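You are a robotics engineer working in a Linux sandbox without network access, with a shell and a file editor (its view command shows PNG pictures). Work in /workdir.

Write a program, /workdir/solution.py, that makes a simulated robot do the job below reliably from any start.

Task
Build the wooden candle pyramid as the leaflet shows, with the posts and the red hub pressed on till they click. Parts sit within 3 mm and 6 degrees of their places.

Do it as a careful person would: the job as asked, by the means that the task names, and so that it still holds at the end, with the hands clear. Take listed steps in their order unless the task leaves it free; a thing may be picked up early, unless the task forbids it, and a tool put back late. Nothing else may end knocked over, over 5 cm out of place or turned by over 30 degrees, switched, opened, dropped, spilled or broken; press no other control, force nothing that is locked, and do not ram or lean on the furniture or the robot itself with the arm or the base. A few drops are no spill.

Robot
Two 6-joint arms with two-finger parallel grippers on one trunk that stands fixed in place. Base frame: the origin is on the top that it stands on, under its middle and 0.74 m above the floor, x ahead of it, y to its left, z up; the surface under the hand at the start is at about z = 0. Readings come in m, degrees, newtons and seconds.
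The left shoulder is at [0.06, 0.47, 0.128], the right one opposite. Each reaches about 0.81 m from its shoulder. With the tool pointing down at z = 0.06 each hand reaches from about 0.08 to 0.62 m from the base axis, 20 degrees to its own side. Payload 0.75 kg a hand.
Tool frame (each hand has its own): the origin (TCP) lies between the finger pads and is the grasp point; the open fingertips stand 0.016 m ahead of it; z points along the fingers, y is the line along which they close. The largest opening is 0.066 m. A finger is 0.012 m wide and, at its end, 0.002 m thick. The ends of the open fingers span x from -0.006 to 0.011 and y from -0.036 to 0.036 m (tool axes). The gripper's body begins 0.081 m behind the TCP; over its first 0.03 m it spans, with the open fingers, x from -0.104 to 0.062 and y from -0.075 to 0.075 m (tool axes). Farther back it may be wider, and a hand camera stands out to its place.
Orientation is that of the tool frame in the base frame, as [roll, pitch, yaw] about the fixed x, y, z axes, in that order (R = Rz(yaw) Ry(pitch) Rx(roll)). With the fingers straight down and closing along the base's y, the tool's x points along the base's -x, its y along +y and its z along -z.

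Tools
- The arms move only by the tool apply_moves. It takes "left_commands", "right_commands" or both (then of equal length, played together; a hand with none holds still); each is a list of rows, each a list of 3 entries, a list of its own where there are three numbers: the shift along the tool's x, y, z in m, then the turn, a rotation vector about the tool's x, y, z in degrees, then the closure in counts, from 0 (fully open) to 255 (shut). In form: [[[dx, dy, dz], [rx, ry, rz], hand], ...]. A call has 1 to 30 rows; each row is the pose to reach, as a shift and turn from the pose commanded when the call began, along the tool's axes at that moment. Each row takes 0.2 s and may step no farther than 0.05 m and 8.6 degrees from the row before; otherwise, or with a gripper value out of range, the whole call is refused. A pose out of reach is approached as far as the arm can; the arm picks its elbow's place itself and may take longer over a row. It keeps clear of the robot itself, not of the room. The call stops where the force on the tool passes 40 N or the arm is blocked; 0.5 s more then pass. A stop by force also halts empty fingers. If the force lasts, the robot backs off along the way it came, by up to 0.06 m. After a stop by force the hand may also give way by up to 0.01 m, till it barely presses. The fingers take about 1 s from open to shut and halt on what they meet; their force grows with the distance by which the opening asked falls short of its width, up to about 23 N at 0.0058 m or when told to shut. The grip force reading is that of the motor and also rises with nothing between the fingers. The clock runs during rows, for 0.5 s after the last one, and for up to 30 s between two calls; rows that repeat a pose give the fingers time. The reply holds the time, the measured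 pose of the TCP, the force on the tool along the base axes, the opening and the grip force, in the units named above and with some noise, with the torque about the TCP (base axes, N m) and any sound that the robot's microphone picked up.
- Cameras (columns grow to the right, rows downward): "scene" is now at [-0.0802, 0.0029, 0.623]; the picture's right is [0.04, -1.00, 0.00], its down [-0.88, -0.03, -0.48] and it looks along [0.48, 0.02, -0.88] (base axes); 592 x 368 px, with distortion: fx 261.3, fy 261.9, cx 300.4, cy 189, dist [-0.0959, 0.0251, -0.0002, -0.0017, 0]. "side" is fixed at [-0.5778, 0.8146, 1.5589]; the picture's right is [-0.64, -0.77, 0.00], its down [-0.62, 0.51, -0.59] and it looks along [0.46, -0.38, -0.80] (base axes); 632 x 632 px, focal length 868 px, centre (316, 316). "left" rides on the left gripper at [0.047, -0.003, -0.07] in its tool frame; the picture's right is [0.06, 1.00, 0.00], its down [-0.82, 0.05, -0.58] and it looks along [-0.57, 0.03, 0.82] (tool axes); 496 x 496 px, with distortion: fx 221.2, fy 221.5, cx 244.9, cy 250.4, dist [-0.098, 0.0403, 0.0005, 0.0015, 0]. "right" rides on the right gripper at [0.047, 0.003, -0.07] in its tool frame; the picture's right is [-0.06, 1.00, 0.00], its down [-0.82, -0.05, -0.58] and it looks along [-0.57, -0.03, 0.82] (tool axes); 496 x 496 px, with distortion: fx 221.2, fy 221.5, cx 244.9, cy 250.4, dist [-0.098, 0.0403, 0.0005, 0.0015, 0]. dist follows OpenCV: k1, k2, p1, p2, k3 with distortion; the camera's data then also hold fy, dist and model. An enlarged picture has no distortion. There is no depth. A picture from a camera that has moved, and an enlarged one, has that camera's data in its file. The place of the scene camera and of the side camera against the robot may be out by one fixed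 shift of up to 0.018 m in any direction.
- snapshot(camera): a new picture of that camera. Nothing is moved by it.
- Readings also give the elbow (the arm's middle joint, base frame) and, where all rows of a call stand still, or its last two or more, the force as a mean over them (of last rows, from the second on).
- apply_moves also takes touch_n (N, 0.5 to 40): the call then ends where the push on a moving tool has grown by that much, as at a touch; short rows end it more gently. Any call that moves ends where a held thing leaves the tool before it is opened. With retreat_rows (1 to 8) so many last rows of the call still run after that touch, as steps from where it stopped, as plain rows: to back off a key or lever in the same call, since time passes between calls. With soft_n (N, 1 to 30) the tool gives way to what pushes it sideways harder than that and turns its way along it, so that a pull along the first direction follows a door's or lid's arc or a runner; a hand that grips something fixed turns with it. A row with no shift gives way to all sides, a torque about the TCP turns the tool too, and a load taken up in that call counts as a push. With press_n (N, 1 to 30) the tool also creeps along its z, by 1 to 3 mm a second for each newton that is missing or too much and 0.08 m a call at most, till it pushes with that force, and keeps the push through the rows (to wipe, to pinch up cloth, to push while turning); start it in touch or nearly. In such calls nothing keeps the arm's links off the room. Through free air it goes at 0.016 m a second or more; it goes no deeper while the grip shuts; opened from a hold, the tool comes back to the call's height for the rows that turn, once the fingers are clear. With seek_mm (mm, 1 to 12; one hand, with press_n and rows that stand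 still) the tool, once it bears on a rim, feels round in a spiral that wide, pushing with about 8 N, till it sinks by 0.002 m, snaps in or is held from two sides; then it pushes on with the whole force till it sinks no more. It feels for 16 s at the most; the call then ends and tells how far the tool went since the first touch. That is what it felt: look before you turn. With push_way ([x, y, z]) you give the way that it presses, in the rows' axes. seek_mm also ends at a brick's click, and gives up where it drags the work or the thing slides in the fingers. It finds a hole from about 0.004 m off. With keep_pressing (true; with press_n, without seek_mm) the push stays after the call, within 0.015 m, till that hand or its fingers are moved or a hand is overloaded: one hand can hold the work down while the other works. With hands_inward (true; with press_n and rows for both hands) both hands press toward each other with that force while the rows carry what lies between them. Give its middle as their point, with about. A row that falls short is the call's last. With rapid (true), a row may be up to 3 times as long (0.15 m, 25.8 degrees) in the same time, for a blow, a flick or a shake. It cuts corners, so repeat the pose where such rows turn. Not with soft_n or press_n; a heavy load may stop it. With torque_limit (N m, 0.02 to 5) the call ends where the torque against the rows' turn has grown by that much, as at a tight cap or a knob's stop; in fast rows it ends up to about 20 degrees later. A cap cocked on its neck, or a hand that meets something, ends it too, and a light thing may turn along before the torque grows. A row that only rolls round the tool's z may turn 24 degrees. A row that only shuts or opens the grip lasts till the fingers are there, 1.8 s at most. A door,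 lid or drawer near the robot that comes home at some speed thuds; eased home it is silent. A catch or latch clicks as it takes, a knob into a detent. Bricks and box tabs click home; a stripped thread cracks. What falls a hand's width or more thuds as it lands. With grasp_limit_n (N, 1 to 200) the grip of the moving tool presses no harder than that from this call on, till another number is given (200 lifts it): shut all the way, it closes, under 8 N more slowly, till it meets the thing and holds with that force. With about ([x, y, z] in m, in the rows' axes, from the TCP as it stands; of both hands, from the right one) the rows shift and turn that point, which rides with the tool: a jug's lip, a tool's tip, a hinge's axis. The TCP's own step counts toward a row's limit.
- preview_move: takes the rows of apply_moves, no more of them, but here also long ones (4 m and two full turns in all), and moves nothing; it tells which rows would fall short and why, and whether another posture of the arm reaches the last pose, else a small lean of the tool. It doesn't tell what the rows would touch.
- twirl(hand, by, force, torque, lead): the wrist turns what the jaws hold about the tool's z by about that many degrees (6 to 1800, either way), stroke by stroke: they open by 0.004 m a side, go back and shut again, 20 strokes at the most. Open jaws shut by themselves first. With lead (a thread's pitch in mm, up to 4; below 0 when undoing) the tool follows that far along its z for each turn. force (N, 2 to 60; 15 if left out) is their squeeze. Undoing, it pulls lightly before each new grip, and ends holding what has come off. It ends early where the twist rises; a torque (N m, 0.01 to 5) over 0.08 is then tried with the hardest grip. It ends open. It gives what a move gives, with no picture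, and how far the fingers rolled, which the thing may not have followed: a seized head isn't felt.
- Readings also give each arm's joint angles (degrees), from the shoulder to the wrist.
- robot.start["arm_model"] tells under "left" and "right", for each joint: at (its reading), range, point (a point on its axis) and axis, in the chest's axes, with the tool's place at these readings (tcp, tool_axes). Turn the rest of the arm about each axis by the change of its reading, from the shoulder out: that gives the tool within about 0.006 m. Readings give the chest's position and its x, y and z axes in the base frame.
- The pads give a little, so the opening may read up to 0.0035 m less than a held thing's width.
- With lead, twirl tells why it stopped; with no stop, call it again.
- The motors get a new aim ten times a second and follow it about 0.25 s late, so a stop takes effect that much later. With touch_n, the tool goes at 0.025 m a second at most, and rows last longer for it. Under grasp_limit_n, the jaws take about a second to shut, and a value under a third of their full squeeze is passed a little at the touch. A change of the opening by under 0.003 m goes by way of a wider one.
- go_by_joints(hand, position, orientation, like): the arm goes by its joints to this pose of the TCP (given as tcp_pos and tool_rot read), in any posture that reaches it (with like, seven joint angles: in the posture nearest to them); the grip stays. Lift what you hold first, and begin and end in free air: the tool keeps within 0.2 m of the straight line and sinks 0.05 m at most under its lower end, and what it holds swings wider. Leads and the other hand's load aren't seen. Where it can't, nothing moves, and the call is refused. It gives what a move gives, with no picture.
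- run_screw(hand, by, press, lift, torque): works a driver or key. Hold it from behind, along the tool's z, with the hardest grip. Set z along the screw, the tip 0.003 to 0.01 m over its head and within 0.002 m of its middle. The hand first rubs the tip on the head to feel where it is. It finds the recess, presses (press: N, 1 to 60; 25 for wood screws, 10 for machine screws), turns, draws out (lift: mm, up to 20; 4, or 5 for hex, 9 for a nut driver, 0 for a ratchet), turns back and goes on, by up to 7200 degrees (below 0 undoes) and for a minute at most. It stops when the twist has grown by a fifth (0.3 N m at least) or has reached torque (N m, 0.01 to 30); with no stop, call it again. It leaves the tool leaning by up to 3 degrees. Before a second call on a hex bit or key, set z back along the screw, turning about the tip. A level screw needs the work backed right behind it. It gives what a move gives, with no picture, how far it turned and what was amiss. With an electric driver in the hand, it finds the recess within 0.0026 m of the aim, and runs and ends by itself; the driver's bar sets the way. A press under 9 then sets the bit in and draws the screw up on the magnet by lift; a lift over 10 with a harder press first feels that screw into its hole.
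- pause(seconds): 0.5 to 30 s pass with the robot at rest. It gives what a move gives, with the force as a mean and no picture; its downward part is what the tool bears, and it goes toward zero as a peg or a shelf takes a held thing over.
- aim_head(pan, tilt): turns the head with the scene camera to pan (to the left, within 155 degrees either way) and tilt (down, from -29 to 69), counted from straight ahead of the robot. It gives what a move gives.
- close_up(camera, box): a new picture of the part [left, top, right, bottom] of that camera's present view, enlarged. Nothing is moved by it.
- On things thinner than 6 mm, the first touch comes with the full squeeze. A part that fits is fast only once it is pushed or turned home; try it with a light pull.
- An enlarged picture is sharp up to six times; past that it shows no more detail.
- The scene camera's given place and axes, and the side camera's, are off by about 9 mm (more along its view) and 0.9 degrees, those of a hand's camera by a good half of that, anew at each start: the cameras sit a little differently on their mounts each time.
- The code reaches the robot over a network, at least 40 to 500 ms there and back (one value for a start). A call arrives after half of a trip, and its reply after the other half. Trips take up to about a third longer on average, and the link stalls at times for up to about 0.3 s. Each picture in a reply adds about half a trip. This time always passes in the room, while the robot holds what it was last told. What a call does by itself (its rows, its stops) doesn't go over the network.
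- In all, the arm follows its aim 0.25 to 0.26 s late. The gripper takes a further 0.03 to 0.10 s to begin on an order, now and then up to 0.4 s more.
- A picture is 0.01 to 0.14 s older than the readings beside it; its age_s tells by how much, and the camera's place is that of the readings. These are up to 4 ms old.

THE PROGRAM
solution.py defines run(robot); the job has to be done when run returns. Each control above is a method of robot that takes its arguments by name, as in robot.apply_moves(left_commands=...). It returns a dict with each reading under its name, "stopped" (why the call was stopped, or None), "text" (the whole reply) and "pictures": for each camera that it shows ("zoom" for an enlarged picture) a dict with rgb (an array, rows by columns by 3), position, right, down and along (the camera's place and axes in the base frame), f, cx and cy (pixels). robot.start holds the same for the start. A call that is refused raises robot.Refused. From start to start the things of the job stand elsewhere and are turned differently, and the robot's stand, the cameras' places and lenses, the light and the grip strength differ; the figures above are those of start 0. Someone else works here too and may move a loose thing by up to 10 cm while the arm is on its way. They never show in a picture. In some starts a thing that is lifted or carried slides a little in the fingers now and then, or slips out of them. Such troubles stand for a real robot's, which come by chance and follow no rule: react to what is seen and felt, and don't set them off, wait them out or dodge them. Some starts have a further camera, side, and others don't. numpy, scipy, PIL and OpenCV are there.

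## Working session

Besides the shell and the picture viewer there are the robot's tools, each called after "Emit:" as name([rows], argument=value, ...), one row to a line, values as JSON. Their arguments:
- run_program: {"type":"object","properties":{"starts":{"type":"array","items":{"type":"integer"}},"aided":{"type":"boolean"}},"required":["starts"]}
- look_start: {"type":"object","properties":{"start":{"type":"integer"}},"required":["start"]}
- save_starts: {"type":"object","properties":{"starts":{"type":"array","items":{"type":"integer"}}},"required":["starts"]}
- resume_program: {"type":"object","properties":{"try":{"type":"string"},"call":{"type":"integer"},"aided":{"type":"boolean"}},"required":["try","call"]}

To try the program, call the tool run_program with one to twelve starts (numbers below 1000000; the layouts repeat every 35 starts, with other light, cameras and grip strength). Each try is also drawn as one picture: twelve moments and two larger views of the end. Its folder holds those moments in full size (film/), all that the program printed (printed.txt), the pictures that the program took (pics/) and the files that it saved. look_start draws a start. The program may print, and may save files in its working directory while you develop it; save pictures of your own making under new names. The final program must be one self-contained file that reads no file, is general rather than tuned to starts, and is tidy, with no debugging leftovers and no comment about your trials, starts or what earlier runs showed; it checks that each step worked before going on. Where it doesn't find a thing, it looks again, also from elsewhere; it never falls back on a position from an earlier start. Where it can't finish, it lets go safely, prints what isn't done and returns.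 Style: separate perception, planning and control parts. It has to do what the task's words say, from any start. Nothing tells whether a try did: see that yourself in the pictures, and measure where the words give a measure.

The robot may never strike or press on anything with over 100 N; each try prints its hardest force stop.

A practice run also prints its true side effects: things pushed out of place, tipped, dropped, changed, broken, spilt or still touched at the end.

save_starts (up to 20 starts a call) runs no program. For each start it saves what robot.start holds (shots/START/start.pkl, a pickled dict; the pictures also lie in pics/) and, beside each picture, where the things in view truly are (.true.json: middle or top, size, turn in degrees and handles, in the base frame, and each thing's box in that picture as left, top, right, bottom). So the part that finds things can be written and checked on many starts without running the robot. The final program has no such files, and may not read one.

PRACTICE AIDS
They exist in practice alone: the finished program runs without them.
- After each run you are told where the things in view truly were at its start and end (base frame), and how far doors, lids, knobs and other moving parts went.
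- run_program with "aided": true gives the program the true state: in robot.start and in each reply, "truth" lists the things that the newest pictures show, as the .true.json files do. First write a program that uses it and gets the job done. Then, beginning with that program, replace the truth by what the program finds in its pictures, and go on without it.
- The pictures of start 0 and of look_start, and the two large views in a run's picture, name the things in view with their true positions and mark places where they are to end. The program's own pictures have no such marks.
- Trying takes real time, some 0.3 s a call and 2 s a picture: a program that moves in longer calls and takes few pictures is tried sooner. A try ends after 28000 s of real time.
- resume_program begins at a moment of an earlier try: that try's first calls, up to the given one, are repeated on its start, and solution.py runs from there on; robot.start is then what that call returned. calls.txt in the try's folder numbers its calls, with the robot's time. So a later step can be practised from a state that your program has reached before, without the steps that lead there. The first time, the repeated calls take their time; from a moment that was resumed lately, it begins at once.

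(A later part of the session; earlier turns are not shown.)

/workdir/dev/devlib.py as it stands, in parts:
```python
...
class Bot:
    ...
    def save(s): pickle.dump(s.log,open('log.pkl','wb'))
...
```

Emit:
run_program(starts=[32,33,34,55,56,57,58,59,60,61,62,63])

```text
start 32: the program ran to its end; ended at 785 s after 546 calls; force stops 0; side effects: none; picture: runs/035_start32/film.png
truly, at the start (base frame, m): pyramid base middle [0.351, 0.04, 0.016], turned -91.0 degrees; turntable middle [0.426, -0.189, 0.076], turned -143.0 degrees; wooden snowman middle [0.499, 0.044, 0.025], turned -107.0 degrees; wooden snowman middle [0.132, -0.315, 0.025], turned 33.0 degrees; wooden snowman middle [0.476, -0.337, 0.025], turned 71.0 degrees; small red candle middle [0.313, -0.458, 0.028], turned 177.0 degrees; small red candle middle [0.318, -0.295, 0.028], turned -121.0 degrees; red crossbar middle [0.114, 0.183, 0.006], turned 2.0 degrees; wooden vane middle [0.303, 0.455, 0.006], turned 151.0 degrees; wooden vane middle [0.478, 0.379, 0.006], turned 114.0 degrees; wooden vane middle [0.088, 0.311, 0.006], turned 114.0 degrees; wooden vane middle [0.37, 0.293, 0.02], turned -180.0 degrees; wooden vane middle [0.37, 0.243, 0.02], turned 180.0 degrees; wooden vane middle [0.5, 0.216, 0.006], turned -153.0 degrees; turned post middle [0.275, -0.154, 0.061], turned -76.0 degrees; turned post middle [0.374, -0.388, 0.061], turned -74.0 degrees
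truly, at the end (base frame, m): pyramid base middle [0.351, 0.04, 0.016], turned -91.0 degrees; turntable middle [0.351, 0.04, 0.095], turned 101.0 degrees; wooden snowman middle [0.329, 0.066, 0.052], turned 153.0 degrees; wooden snowman middle [0.384, 0.046, 0.052], turned -20.0 degrees; wooden snowman middle [0.339, 0.008, 0.052], turned 133.0 degrees; small red candle middle [0.433, 0.038, 0.046], turned 0.0 degrees; small red candle middle [0.269, 0.042, 0.046], turned -82.0 degrees; red crossbar middle [0.351, 0.04, 0.127], turned -91.0 degrees; wooden vane middle [0.288, 0.061, 0.175], turned 162.0 degrees; wooden vane middle [0.337, 0.105, 0.174], turned 102.0 degrees; wooden vane middle [0.364, -0.025, 0.175], turned -78.0 degrees; wooden vane middle [0.4, 0.084, 0.174], turned 42.0 degrees; wooden vane middle [0.414, 0.019, 0.174], turned -18.0 degrees; wooden vane middle [0.302, -0.004, 0.175], turned -138.0 degrees; turned post middle [0.349, -0.034, 0.077], turned -77.0 degrees; turned post middle [0.353, 0.114, 0.077], turned 16.0 degrees
Setback: the hub is not where it was
The pyramid is built.

start 33: the program ran to its end; ended at 1259 s after 631 calls; force stops 0; side effects: none; picture: runs/035_start33/film.png
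truly, at the start (base frame, m): pyramid base middle [0.267, -0.141, 0.016], turned -174.0 degrees; turntable middle [0.521, -0.247, 0.076], turned 145.0 degrees; wooden snowman middle [0.229, -0.356, 0.025], turned -30.0 degrees; wooden snowman middle [0.552, -0.449, 0.025], turned -124.0 degrees; wooden snowman middle [0.201, -0.419, 0.025], turned -134.0 degrees; small red candle middle [0.391, -0.392, 0.028], turned 141.0 degrees; small red candle middle [0.312, -0.342, 0.028], turned -80.0 degrees; red crossbar middle [0.181, 0.298, 0.006], turned 155.0 degrees; wooden vane middle [0.287, 0.451, 0.006], turned 138.0 degrees; wooden vane middle [0.369, 0.293, 0.02], turned 180.0 degrees; wooden vane middle [0.485, -0.013, 0.006], turned 154.0 degrees; wooden vane middle [0.302, 0.164, 0.006], turned 74.0 degrees; wooden vane middle [0.491, 0.144, 0.006], turned 101.0 degrees; wooden vane middle [0.205, 0.131, 0.006], turned 100.0 degrees; turned post middle [0.314, -0.295, 0.061], turned -109.0 degrees; turned post middle [0.435, -0.475, 0.061], turned -78.0 degrees
truly, at the end (base frame, m): pyramid base middle [0.267, -0.14, 0.016], turned -174.0 degrees; turntable middle [0.267, -0.14, 0.095], turned -104.0 degrees; wooden snowman middle [0.276, -0.173, 0.052], turned 105.0 degrees; wooden snowman middle [0.291, -0.115, 0.052], turned 116.0 degrees; wooden snowman middle [0.234, -0.132, 0.052], turned 61.0 degrees; small red candle middle [0.276, -0.222, 0.046], turned 172.0 degrees; small red candle middle [0.258, -0.059, 0.046], turned -35.0 degrees; red crossbar middle [0.267, -0.14, 0.127], turned 6.0 degrees; wooden vane middle [0.284, -0.076, 0.175], turned 76.0 degrees; wooden vane middle [0.251, -0.205, 0.174], turned -104.0 degrees; wooden vane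 middle [0.314, -0.187, 0.174], turned -44.0 degrees; wooden vane middle [0.203, -0.158, 0.175], turned -164.0 degrees; wooden vane middle [0.219, -0.094, 0.174], turned 136.0 degrees; wooden vane middle [0.331, -0.123, 0.174], turned 16.0 degrees; turned post middle [0.341, -0.132, 0.077], turned -102.0 degrees; turned post middle [0.194, -0.149, 0.077], turned -12.0 degrees
The pyramid is built.

start 34: the program ran to its end; ended at 1013 s after 690 calls; force stops 0; side effects: none; picture: runs/035_start34/film.png
truly, at the start (base frame, m): pyramid base middle [0.273, -0.004, 0.016], turned -3.0 degrees; turntable middle [0.375, -0.228, 0.076], turned -29.0 degrees; wooden snowman middle [0.212, -0.15, 0.025], turned -123.0 degrees; wooden snowman middle [0.126, -0.09, 0.025], turned -173.0 degrees; wooden snowman middle [0.559, -0.327, 0.025], turned -55.0 degrees; small red candle middle [0.141, -0.29, 0.028], turned 142.0 degrees; small red candle middle [0.555, -0.24, 0.028], turned 106.0 degrees; red crossbar middle [0.12, 0.15, 0.006], turned -180.0 degrees; wooden vane middle [0.248, 0.495, 0.006], turned -7.0 degrees; wooden vane middle [0.235, 0.354, 0.006], turned -100.0 degrees; wooden vane middle [0.461, 0.0, 0.006], turned -126.0 degrees; wooden vane middle [0.183, 0.227, 0.006], turned 133.0 degrees; wooden vane middle [0.316, 0.159, 0.006], turned -31.0 degrees; wooden vane middle [0.46, 0.248, 0.006], turned -70.0 degrees; turned post middle [0.214, -0.236, 0.061], turned -104.0 degrees; turned post middle [0.366, -0.424, 0.061], turned -118.0 degrees
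truly, at the end (base frame, m): pyramid base middle [0.273, -0.005, 0.016], turned -3.0 degrees; turntable middle [0.273, -0.004, 0.095], turned -31.0 degrees; wooden snowman middle [0.256, 0.025, 0.052], turned -140.0 degrees; wooden snowman middle [0.307, -0.005, 0.052], turned 153.0 degrees; wooden snowman middle [0.255, -0.034, 0.052], turned -69.0 degrees; small red candle middle [0.277, 0.077, 0.046], turned 128.0 degrees; small red candle middle [0.269, -0.087, 0.046], turned 141.0 degrees; red crossbar middle [0.273, -0.005, 0.127], turned 177.0 degrees; wooden vane middle [0.332, -0.035, 0.174], turned -27.0 degrees; wooden vane middle [0.276, -0.071, 0.174], turned -87.0 degrees; wooden vane middle [0.217, -0.04, 0.175], turned -147.0 degrees; wooden vane middle [0.329, 0.031, 0.174], turned 33.0 degrees; wooden vane middle [0.214, 0.026, 0.175], turned 153.0 degrees; wooden vane middle [0.27, 0.062, 0.174], turned 93.0 degrees; turned post middle [0.347, -0.008, 0.077], turned -138.0 degrees; turned post middle [0.199, -0.001, 0.077], turned -78.0 degrees
The pyramid is built.

start 55: the program ran to its end; ended at 1024 s after 632 calls; force stops 0; side effects: none; picture: runs/035_start55/film.png
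truly, at the start (base frame, m): pyramid base middle [0.218, -0.092, 0.016], turned -6.0 degrees; turntable middle [0.387, -0.581, 0.076], turned 161.0 degrees; wooden snowman middle [0.429, -0.297, 0.025], turned 5.0 degrees; wooden snowman middle [0.521, -0.36, 0.025], turned 45.0 degrees; wooden snowman middle [0.206, -0.459, 0.01], turned 72.0 degrees; small red candle middle [0.334, -0.475, 0.028], turned 30.0 degrees; small red candle middle [0.213, -0.477, 0.028], turned -23.0 degrees; red crossbar middle [0.072, 0.215, 0.006], turned 148.0 degrees; wooden vane middle [0.214, 0.319, 0.006], turned -81.0 degrees; wooden vane middle [0.466, 0.203, 0.006], turned -108.0 degrees; wooden vane middle [0.241, 0.117, 0.006], turned 90.0 degrees; wooden vane middle [0.3, 0.283, 0.006], turned -84.0 degrees; wooden vane middle [0.451, 0.05, 0.006], turned 78.0 degrees; wooden vane middle [0.392, -0.08, 0.006], turned 42.0 degrees; turned post middle [0.243, -0.293, 0.061], turned -74.0 degrees; turned post middle [0.33, -0.386, 0.061], turned -64.0 degrees
truly, at the end (base frame, m): pyramid base middle [0.218, -0.091, 0.016], turned -6.0 degrees; turntable middle [0.218, -0.091, 0.095], turned 68.0 degrees; wooden snowman middle [0.25, -0.103, 0.052], turned 100.0 degrees; wooden snowman middle [0.213, -0.057, 0.052], turned 9.0 degrees; wooden snowman middle [0.192, -0.112, 0.052], turned -21.0 degrees; small red candle middle [0.21, -0.173, 0.046], turned 93.0 degrees; small red candle middle [0.227, -0.01, 0.046], turned 32.0 degrees; red crossbar middle [0.219, -0.091, 0.127], turned -6.0 degrees; wooden vane middle [0.214, -0.157, 0.174], turned -93.0 degrees; wooden vane middle [0.163, -0.054, 0.174], turned 147.0 degrees; wooden vane middle [0.278, -0.061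, 0.174], turned 27.0 degrees; wooden vane middle [0.159, -0.12, 0.175], turned -153.0 degrees; wooden vane middle [0.223, -0.025, 0.175], turned 87.0 degrees; wooden vane middle [0.274, -0.128, 0.174], turned -33.0 degrees; turned post middle [0.292, -0.099, 0.077], turned -95.0 degrees; turned post middle [0.145, -0.084, 0.077], turned -25.0 degrees
Setback: no snowman can be brought to its place
Setback: no snowman can be brought to its place
The pyramid is built.

start 56: the program ran to its end; ended at 959 s after 521 calls; force stops 0; side effects: none; picture: runs/035_start56/film.png
truly, at the start (base frame, m): pyramid base middle [0.34, -0.077, 0.016], turned -90.0 degrees; turntable middle [0.408, -0.267, 0.076], turned -72.0 degrees; wooden snowman middle [0.537, -0.243, 0.025], turned -34.0 degrees; wooden snowman middle [0.228, -0.333, 0.025], turned 45.0 degrees; wooden snowman middle [0.085, -0.287, 0.025], turned 157.0 degrees; small red candle middle [0.407, -0.534, 0.028], turned 145.0 degrees; small red candle middle [0.237, -0.509, 0.028], turned -95.0 degrees; red crossbar middle [0.185, -0.115, 0.006], turned 102.0 degrees; wooden vane middle [0.161, 0.262, 0.006], turned -111.0 degrees; wooden vane middle [0.39, 0.294, 0.02], turned -180.0 degrees; wooden vane middle [0.301, 0.337, 0.006], turned -102.0 degrees; wooden vane middle [0.491, 0.065, 0.006], turned 65.0 degrees; wooden vane middle [0.123, 0.101, 0.006], turned -102.0 degrees; wooden vane middle [0.194, 0.121, 0.006], turned 62.0 degrees; turned post middle [0.297, -0.343, 0.061], turned -67.0 degrees; turned post middle [0.276, -0.445, 0.061], turned -115.0 degrees
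truly, at the end (base frame, m): pyramid base middle [0.34, -0.077, 0.016], turned -90.0 degrees; turntable middle [0.34, -0.077, 0.095], turned 141.0 degrees; wooden snowman middle [0.362, -0.05, 0.052], turned 105.0 degrees; wooden snowman middle [0.351, -0.109, 0.052], turned -146.0 degrees; wooden snowman middle [0.306, -0.071, 0.052], turned 48.0 degrees; small red candle middle [0.422, -0.077, 0.046], turned -166.0 degrees; small red candle middle [0.258, -0.077, 0.046], turned -30.0 degrees; red crossbar middle [0.34, -0.077, 0.127], turned 90.0 degrees; wooden vane middle [0.278, -0.101, 0.174], turned -159.0 degrees; wooden vane middle [0.288, -0.036, 0.175], turned 141.0 degrees; wooden vane middle [0.402, -0.052, 0.174], turned 21.0 degrees; wooden vane middle [0.35, -0.011, 0.174], turned 81.0 degrees; wooden vane middle [0.392, -0.118, 0.174], turned -39.0 degrees; wooden vane middle [0.33, -0.142, 0.175], turned -99.0 degrees; turned post middle [0.34, -0.003, 0.077], turned -38.0 degrees; turned post middle [0.34, -0.151, 0.077], turned -71.0 degrees
The pyramid is built.

start 57: the program ran to its end; ended at 910 s after 594 calls; force stops 0; side effects: none; picture: runs/035_start57/film.png
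truly, at the start (base frame, m): pyramid base middle [0.198, -0.007, 0.016], turned 176.0 degrees; turntable middle [0.425, -0.279, 0.076], turned -92.0 degrees; wooden snowman middle [0.346, 0.029, 0.025], turned -156.0 degrees; wooden snowman middle [0.314, -0.153, 0.025], turned -58.0 degrees; wooden snowman middle [0.465, -0.549, 0.025], turned 58.0 degrees; small red candle middle [0.059, -0.146, 0.028], turned 104.0 degrees; small red candle middle [0.239, -0.289, 0.028], turned -21.0 degrees; red crossbar middle [0.413, 0.469, 0.006], turned 2.0 degrees; wooden vane middle [0.21, 0.172, 0.006], turned 149.0 degrees; wooden vane middle [0.228, 0.381, 0.006], turned -70.0 degrees; wooden vane middle [0.339, 0.243, 0.006], turned 85.0 degrees; wooden vane middle [0.479, 0.027, 0.006], turned -15.0 degrees; wooden vane middle [0.439, -0.114, 0.006], turned -154.0 degrees; wooden vane middle [0.501, 0.125, 0.006], turned -156.0 degrees; turned post middle [0.235, -0.206, 0.061], turned -58.0 degrees; turned post middle [0.513, -0.468, 0.061], turned -65.0 degrees
truly, at the end (base frame, m): pyramid base middle [0.198, -0.007, 0.016], turned 176.0 degrees; turntable middle [0.198, -0.007, 0.095], turned 116.0 degrees; wooden snowman middle [0.229, 0.008, 0.052], turned -44.0 degrees; wooden snowman middle [0.195, -0.041, 0.052], turned 131.0 degrees; wooden snowman middle [0.17, 0.013, 0.052], turned -19.0 degrees; small red candle middle [0.204, 0.074, 0.046], turned 127.0 degrees; small red candle middle [0.193, -0.089, 0.046], turned -16.0 degrees; red crossbar middle [0.198, -0.007, 0.127], turned -4.0 degrees; wooden vane middle [0.253, -0.044, 0.175], turned -34.0 degrees; wooden vane middle [0.193, -0.073, 0.175], turned -94.0 degrees; wooden vane middle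 [0.143, 0.03, 0.174], turned 146.0 degrees; wooden vane middle [0.138, -0.036, 0.175], turned -154.0 degrees; wooden vane middle [0.258, 0.022, 0.174], turned 26.0 degrees; wooden vane middle [0.203, 0.059, 0.174], turned 86.0 degrees; turned post middle [0.272, -0.012, 0.077], turned -31.0 degrees; turned post middle [0.124, -0.002, 0.077], turned 6.0 degrees
Setback: the post has turned in the fingers
The pyramid is built.

start 58: the program ran to its end; ended at 913 s after 622 calls; force stops 0; side effects: none; picture: runs/035_start58/film.png
truly, at the start (base frame, m): pyramid base middle [0.321, 0.042, 0.016], turned -91.0 degrees; turntable middle [0.425, -0.16, 0.076], turned -102.0 degrees; wooden snowman middle [0.504, 0.094, 0.025], turned -108.0 degrees; wooden snowman middle [0.297, -0.219, 0.025], turned -94.0 degrees; wooden snowman middle [0.198, -0.416, 0.025], turned -108.0 degrees; small red candle middle [0.558, -0.23, 0.028], turned 161.0 degrees; small red candle middle [0.329, -0.158, 0.028], turned -90.0 degrees; red crossbar middle [0.251, 0.274, 0.006], turned -94.0 degrees; wooden vane middle [0.303, 0.496, 0.006], turned -141.0 degrees; wooden vane middle [0.104, 0.129, 0.006], turned 140.0 degrees; wooden vane middle [0.519, 0.501, 0.006], turned 82.0 degrees; wooden vane middle [0.354, 0.33, 0.02], turned 177.0 degrees; wooden vane middle [0.351, 0.281, 0.02], turned 177.0 degrees; wooden vane middle [0.497, 0.288, 0.006], turned -125.0 degrees; turned post middle [0.235, -0.213, 0.061], turned -82.0 degrees; turned post middle [0.477, -0.339, 0.061], turned -69.0 degrees
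truly, at the end (base frame, m): pyramid base middle [0.321, 0.042, 0.016], turned -91.0 degrees; turntable middle [0.321, 0.042, 0.095], turned 14.0 degrees; wooden snowman middle [0.289, 0.051, 0.052], turned -139.0 degrees; wooden snowman middle [0.33, 0.009, 0.052], turned -96.0 degrees; wooden snowman middle [0.346, 0.066, 0.052], turned -48.0 degrees; small red candle middle [0.403, 0.04, 0.046], turned -123.0 degrees; small red candle middle [0.239, 0.044, 0.046], turned -113.0 degrees; red crossbar middle [0.322, 0.042, 0.127], turned -91.0 degrees; wooden vane middle [0.263, 0.01, 0.174], turned -151.0 degrees; wooden vane middle [0.323, 0.108, 0.175], turned 89.0 degrees; wooden vane middle [0.38, 0.073, 0.175], turned 29.0 degrees; wooden vane middle [0.32, -0.024, 0.174], turned -91.0 degrees; wooden vane middle [0.378, 0.007, 0.175], turned -31.0 degrees; wooden vane middle [0.265, 0.077, 0.174], turned 149.0 degrees; turned post middle [0.323, 0.116, 0.077], turned -172.0 degrees; turned post middle [0.32, -0.032, 0.077], turned -25.0 degrees
Setback: the candle has turned in the fingers
The pyramid is built.

start 59: the program ran to its end; ended at 905 s after 607 calls; force stops 0; side effects: none; picture: runs/035_start59/film.png
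truly, at the start (base frame, m): pyramid base middle [0.34, -0.077, 0.016], turned -90.0 degrees; turntable middle [0.511, -0.256, 0.076], turned 83.0 degrees; wooden snowman middle [0.407, -0.248, 0.025], turned 2.0 degrees; wooden snowman middle [0.163, -0.316, 0.025], turned -42.0 degrees; wooden snowman middle [0.497, -0.409, 0.025], turned 19.0 degrees; small red candle middle [0.292, -0.43, 0.028], turned 96.0 degrees; small red candle middle [0.367, -0.534, 0.028], turned 63.0 degrees; red crossbar middle [0.266, 0.141, 0.006], turned -92.0 degrees; wooden vane middle [0.263, 0.364, 0.006], turned 160.0 degrees; wooden vane middle [0.515, 0.28, 0.006], turned -95.0 degrees; wooden vane middle [0.353, 0.278, 0.02], turned -179.0 degrees; wooden vane middle [0.498, 0.108, 0.006], turned 155.0 degrees; wooden vane middle [0.145, 0.096, 0.006], turned -140.0 degrees; wooden vane middle [0.159, 0.258, 0.006], turned 89.0 degrees; turned post middle [0.196, -0.233, 0.061], turned -119.0 degrees; turned post middle [0.394, -0.44, 0.061], turned -100.0 degrees
truly, at the end (base frame, m): pyramid base middle [0.34, -0.076, 0.016], turned -90.0 degrees; turntable middle [0.34, -0.077, 0.095], turned -161.0 degrees; wooden snowman middle [0.373, -0.084, 0.052], turned 48.0 degrees; wooden snowman middle [0.329, -0.044, 0.052], turned 139.0 degrees; wooden snowman middle [0.318, -0.103, 0.052], turned 108.0 degrees; small red candle middle [0.258, -0.077, 0.046], turned 147.0 degrees; small red candle middle [0.422, -0.076, 0.046], turned 126.0 degrees; red crossbar middle [0.34, -0.077, 0.127], turned -90.0 degrees; wooden vane middle [0.285, -0.114, 0.174], turned -145.0 degrees; wooden vane middle [0.334, -0.011, 0.174], turned 95.0 degrees; wooden vane middle [0.28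, -0.049, 0.174], turned 155.0 degrees; wooden vane middle [0.394, -0.039, 0.174], turned 35.0 degrees; wooden vane middle [0.346, -0.143, 0.175], turned -85.0 degrees; wooden vane middle [0.4, -0.105, 0.175], turned -25.0 degrees; turned post middle [0.34, -0.002, 0.077], turned -120.0 degrees; turned post middle [0.34, -0.15, 0.077], turned -56.0 degrees
The pyramid is built.

start 60: the program ran to its end; ended at 1034 s after 623 calls; force stops 0; side effects: none; picture: runs/035_start60/film.png
truly, at the start (base frame, m): pyramid base middle [0.34, 0.023, 0.016], turned -90.0 degrees; turntable middle [0.546, -0.171, 0.076], turned -41.0 degrees; wooden snowman middle [0.137, -0.005, 0.025], turned -93.0 degrees; wooden snowman middle [0.358, -0.217, 0.025], turned -180.0 degrees; wooden snowman middle [0.299, -0.12, 0.025], turned -53.0 degrees; small red candle middle [0.239, -0.225, 0.028], turned -112.0 degrees; small red candle middle [0.55, -0.453, 0.028], turned 146.0 degrees; red crossbar middle [0.272, 0.365, 0.006], turned -92.0 degrees; wooden vane middle [0.425, 0.538, 0.006], turned -177.0 degrees; wooden vane middle [0.351, 0.311, 0.006], turned -77.0 degrees; wooden vane middle [0.336, 0.186, 0.006], turned -160.0 degrees; wooden vane middle [0.483, 0.174, 0.006], turned 18.0 degrees; wooden vane middle [0.52, 0.002, 0.006], turned -91.0 degrees; wooden vane middle [0.495, 0.31, 0.006], turned -116.0 degrees; turned post middle [0.303, -0.206, 0.061], turned -96.0 degrees; turned post middle [0.446, -0.373, 0.061], turned -88.0 degrees
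truly, at the end (base frame, m): pyramid base middle [0.34, 0.023, 0.016], turned -90.0 degrees; turntable middle [0.34, 0.023, 0.095], turned -160.0 degrees; wooden snowman middle [0.328, 0.055, 0.052], turned 90.0 degrees; wooden snowman middle [0.319, -0.003, 0.052], turned 60.0 degrees; wooden snowman middle [0.374, 0.018, 0.052], turned -140.0 degrees; small red candle middle [0.423, 0.023, 0.046], turned -135.0 degrees; small red candle middle [0.259, 0.023, 0.046], turned -142.0 degrees; red crossbar middle [0.341, 0.023, 0.127], turned -90.0 degrees; wooden vane middle [0.392, -0.018, 0.174], turned -39.0 degrees; wooden vane middle [0.289, 0.065, 0.174], turned 141.0 degrees; wooden vane middle [0.351, 0.089, 0.175], turned 81.0 degrees; wooden vane middle [0.278, 0.0, 0.175], turned -159.0 degrees; wooden vane middle [0.33, -0.042, 0.174], turned -99.0 degrees; wooden vane middle [0.402, 0.047, 0.175], turned 21.0 degrees; turned post middle [0.34, 0.097, 0.077], turned -79.0 degrees; turned post middle [0.34, -0.051, 0.077], turned -43.0 degrees
Setback: the right arm has no free way
The pyramid is built.

start 61: the program ran to its end; ended at 1096 s after 658 calls; force stops 0; side effects: none; picture: runs/035_start61/film.png
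truly, at the start (base frame, m): pyramid base middle [0.256, -0.097, 0.016], turned -82.0 degrees; turntable middle [0.499, -0.201, 0.076], turned -94.0 degrees; wooden snowman middle [0.196, -0.377, 0.025], turned -41.0 degrees; wooden snowman middle [0.367, -0.353, 0.025], turned -72.0 degrees; wooden snowman middle [0.187, -0.266, 0.025], turned 91.0 degrees; small red candle middle [0.079, -0.231, 0.028], turned -23.0 degrees; small red candle middle [0.558, -0.443, 0.028], turned -156.0 degrees; red crossbar middle [0.088, 0.128, 0.006], turned -175.0 degrees; wooden vane middle [0.457, 0.406, 0.006], turned -115.0 degrees; wooden vane middle [0.32, 0.293, 0.02], turned -180.0 degrees; wooden vane middle [0.32, 0.243, 0.02], turned -180.0 degrees; wooden vane middle [0.427, 0.259, 0.006], turned -101.0 degrees; wooden vane middle [0.291, 0.125, 0.006], turned 68.0 degrees; wooden vane middle [0.041, 0.248, 0.006], turned 169.0 degrees; turned post middle [0.233, -0.294, 0.061], turned -86.0 degrees; turned post middle [0.377, -0.429, 0.061], turned -50.0 degrees
truly, at the end (base frame, m): pyramid base middle [0.256, -0.097, 0.016], turned -82.0 degrees; turntable middle [0.256, -0.097, 0.095], turned 26.0 degrees; wooden snowman middle [0.276, -0.069, 0.052], turned 102.0 degrees; wooden snowman middle [0.27, -0.128, 0.052], turned 101.0 degrees; wooden snowman middle [0.222, -0.094, 0.052], turned 86.0 degrees; small red candle middle [0.175, -0.107, 0.046], turned -64.0 degrees; small red candle middle [0.338, -0.086, 0.046], turned -43.0 degrees; red crossbar middle [0.257, -0.097, 0.127], turned 98.0 degrees; wooden vane middle [0.316, -0.068, 0.174], turned 26.0 degrees; wooden vane middle [0.197, -0.126, 0.174], turned -154.0 degrees; wooden vane middle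 [0.261, -0.031, 0.174], turned 86.0 degrees; wooden vane middle [0.201, -0.06, 0.175], turned 146.0 degrees; wooden vane middle [0.311, -0.134, 0.175], turned -34.0 degrees; wooden vane middle [0.252, -0.163, 0.175], turned -94.0 degrees; turned post middle [0.266, -0.17, 0.077], turned -79.0 degrees; turned post middle [0.247, -0.023, 0.077], turned 18.0 degrees
Setback: the turntable has turned in the fingers
Setback: the candle has turned in the fingers
Setback: no vane can be brought to its place
Setback: no vane can be brought to its place
The pyramid is built.

start 62: the program ran to its end; ended at 996 s after 632 calls; force stops 0; side effects: none; picture: runs/035_start62/film.png
truly, at the start (base frame, m): pyramid base middle [0.219, -0.121, 0.016], turned -98.0 degrees; turntable middle [0.469, -0.293, 0.076], turned -58.0 degrees; wooden snowman middle [0.24, -0.288, 0.025], turned 107.0 degrees; wooden snowman middle [0.316, -0.332, 0.025], turned 30.0 degrees; wooden snowman middle [0.379, -0.099, 0.025], turned -35.0 degrees; small red candle middle [0.19, -0.622, 0.028], turned -160.0 degrees; small red candle middle [0.175, -0.328, 0.028], turned 142.0 degrees; red crossbar middle [0.025, 0.305, 0.006], turned -103.0 degrees; wooden vane middle [0.339, 0.445, 0.006], turned -6.0 degrees; wooden vane middle [0.216, 0.275, 0.02], turned -178.0 degrees; wooden vane middle [0.37, 0.314, 0.006], turned -98.0 degrees; wooden vane middle [0.215, 0.185, 0.006], turned 86.0 degrees; wooden vane middle [0.129, 0.119, 0.006], turned -93.0 degrees; wooden vane middle [0.34, 0.105, 0.006], turned 82.0 degrees; turned post middle [0.102, -0.306, 0.061], turned -88.0 degrees; turned post middle [0.307, -0.438, 0.061], turned -127.0 degrees
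truly, at the end (base frame, m): pyramid base middle [0.219, -0.121, 0.016], turned -98.0 degrees; turntable middle [0.219, -0.121, 0.095], turned -175.0 degrees; wooden snowman middle [0.215, -0.087, 0.052], turned 98.0 degrees; wooden snowman middle [0.192, -0.141, 0.052], turned 106.0 degrees; wooden snowman middle [0.25, -0.135, 0.052], turned -150.0 degrees; small red candle middle [0.301, -0.131, 0.046], turned 67.0 degrees; small red candle middle [0.138, -0.109, 0.046], turned 60.0 degrees; red crossbar middle [0.219, -0.12, 0.127], turned -98.0 degrees; wooden vane middle [0.285, -0.116, 0.174], turned 5.0 degrees; wooden vane middle [0.247, -0.061, 0.174], turned 65.0 degrees; wooden vane middle [0.257, -0.175, 0.174], turned -55.0 degrees; wooden vane middle [0.19, -0.181, 0.175], turned -115.0 degrees; wooden vane middle [0.153, -0.126, 0.174], turned -175.0 degrees; wooden vane middle [0.181, -0.066, 0.174], turned 124.0 degrees; turned post middle [0.229, -0.047, 0.077], turned 9.0 degrees; turned post middle [0.209, -0.194, 0.077], turned -92.0 degrees
The pyramid is built.

start 63: the program ran to its end; ended at 1117 s after 804 calls; force stops 0; side effects: none; picture: runs/035_start63/film.png
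truly, at the start (base frame, m): pyramid base middle [0.216, 0.035, 0.016], turned -86.0 degrees; turntable middle [0.413, -0.134, 0.076], turned -159.0 degrees; wooden snowman middle [0.049, -0.083, 0.025], turned 33.0 degrees; wooden snowman middle [0.097, -0.261, 0.025], turned 19.0 degrees; wooden snowman middle [0.153, -0.286, 0.025], turned 29.0 degrees; small red candle middle [-0.038, -0.295, 0.028], turned 162.0 degrees; small red candle middle [0.148, -0.124, 0.028], turned 149.0 degrees; red crossbar middle [0.053, 0.16, 0.006], turned -85.0 degrees; wooden vane middle [0.135, 0.328, 0.006], turned -163.0 degrees; wooden vane middle [0.269, 0.393, 0.02], turned -180.0 degrees; wooden vane middle [0.391, 0.462, 0.006], turned 99.0 degrees; wooden vane middle [0.269, 0.293, 0.02], turned -180.0 degrees; wooden vane middle [0.407, 0.312, 0.006], turned 69.0 degrees; wooden vane middle [0.396, 0.092, 0.006], turned 104.0 degrees; turned post middle [0.202, -0.156, 0.061], turned -98.0 degrees; turned post middle [0.388, -0.274, 0.061], turned -76.0 degrees
truly, at the end (base frame, m): pyramid base middle [0.216, 0.036, 0.016], turned -87.0 degrees; turntable middle [0.215, 0.036, 0.095], turned 120.0 degrees; wooden snowman middle [0.186, 0.053, 0.052], turned -118.0 degrees; wooden snowman middle [0.215, 0.001, 0.052], turned 91.0 degrees; wooden snowman middle [0.245, 0.052, 0.052], turned -63.0 degrees; small red candle middle [0.297, 0.04, 0.046], turned -113.0 degrees; small red candle middle [0.134, 0.031, 0.046], turned 168.0 degrees; red crossbar middle [0.215, 0.035, 0.127], turned -87.0 degrees; wooden vane middle [0.273, 0.069, 0.174], turned 30.0 degrees; wooden vane middle [0.216, -0.031, 0.174], turned -90.0 degrees; wooden vane middle [0.158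, 0.068, 0.175], turned 150.0 degrees; wooden vane middle [0.273, 0.003, 0.174], turned -30.0 degrees; wooden vane middle [0.215, 0.102, 0.174], turned 90.0 degrees; wooden vane middle [0.158, 0.002, 0.174], turned -150.0 degrees; turned post middle [0.211, 0.109, 0.077], turned -95.0 degrees; turned post middle [0.22, -0.038, 0.077], turned -28.0 degrees
The pyramid is built.
```

```bash
cd /workdir && ls runs/035_start32 runs/035_start32/film && python -c "
from PIL import Image
print(Image.open('runs/035_start32/film.png').size)"
```

```text
runs/035_start32:
calls.txt
film
film.png
pics
printed.txt
solution.py

runs/035_start32/film:
00_0s.png
01_34s.png
02_64s.png
03_101s.png
04_125s.png
05_184s.png
06_240s.png
07_338s.png
08_424s.png
09_587s.png
10_688s.png
11_785s.png
(1280, 1000)
```

View /workdir/runs/035_start61/film.png

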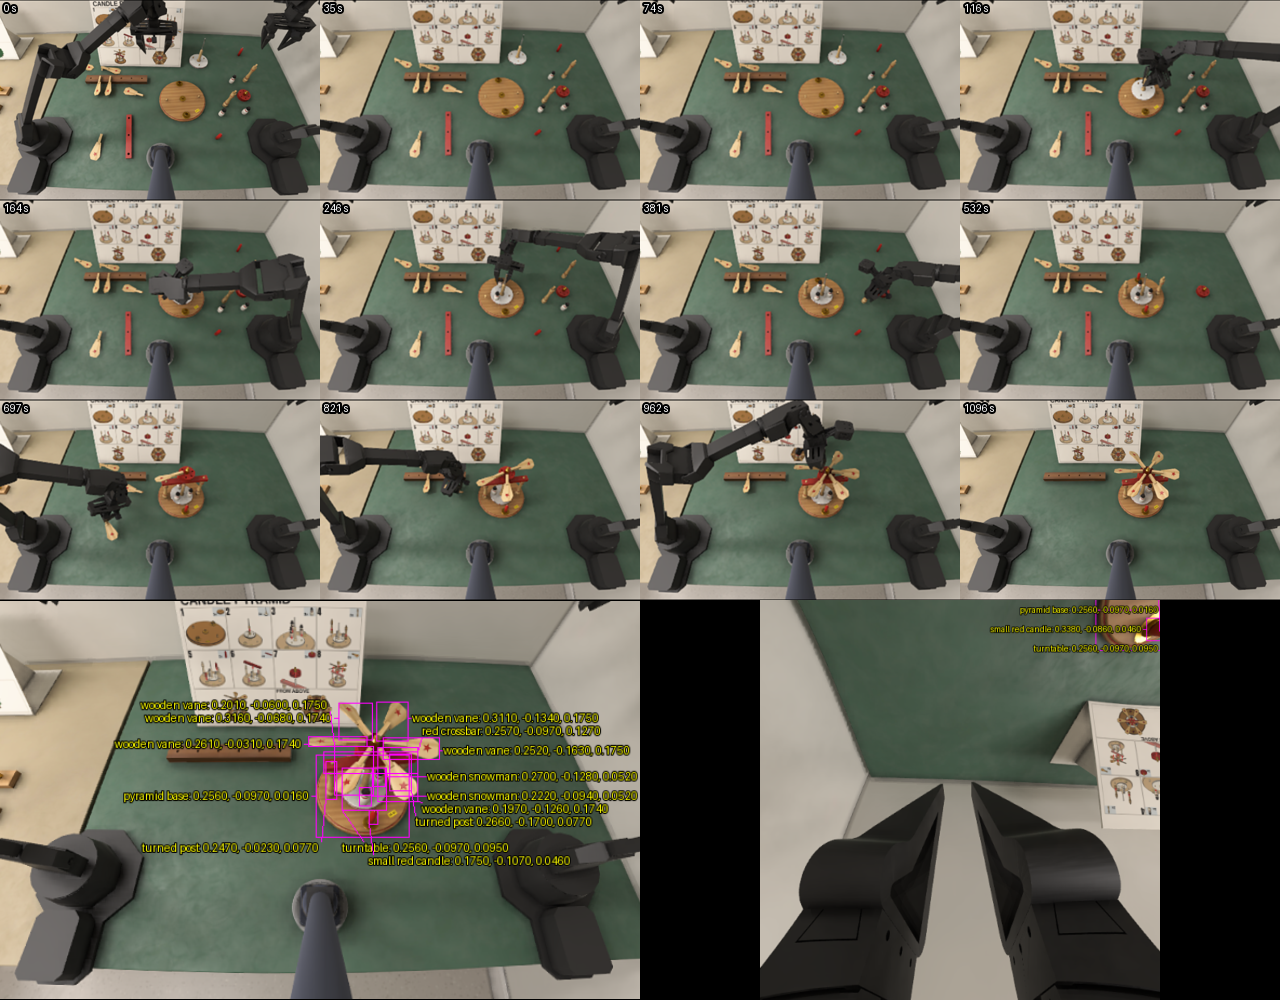

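```bash
cd /workdir && python - <<'E'
from PIL import Image
import glob, numpy as np
base={32:(0.351,0.04),33:(0.267,-0.14),34:(0.273,-0.005),55:(0.218,-0.091),56:(0.34,-0.077),57:(0.198,-0.007),58:(0.321,0.042),59:(0.34,-0.076),60:(0.34,0.023),61:(0.256,-0.097),62:(0.219,-0.121),63:(0.216,0.036)}
tiles=[]
for s,(x,y) in base.items():
    f=sorted(glob.glob(f'runs/035_start{s}/film/*.png'))[-1]
    im=Image.open(f).convert('RGB')
    W,H=im.size
    p=np.array([x,y,0.09])-np.array([-0.08,0.003,0.623])
    r=np.array([0.0,-1,0]);d=np.array([-0.88,0,-0.48]);a=np.array([0.48,0,-0.88])
    k=W/592
    u=(300+261*p@r/(p@a))*k; v=(189+261*p@d/(p@a))*k
    h=90*k
    tiles.append(im.crop((int(u-h),int(v-h),int(u+h),int(v+h))).resize((400,400),Image.LANCZOS))
M=Image.new('RGB',(1600,1200))
for i,t in enumerate(tiles): M.paste(t,((i%4)*400,(i//4)*400))
M.save('/tmp/ends035.png'); print(W,H)
E
```

```text
640 400
```

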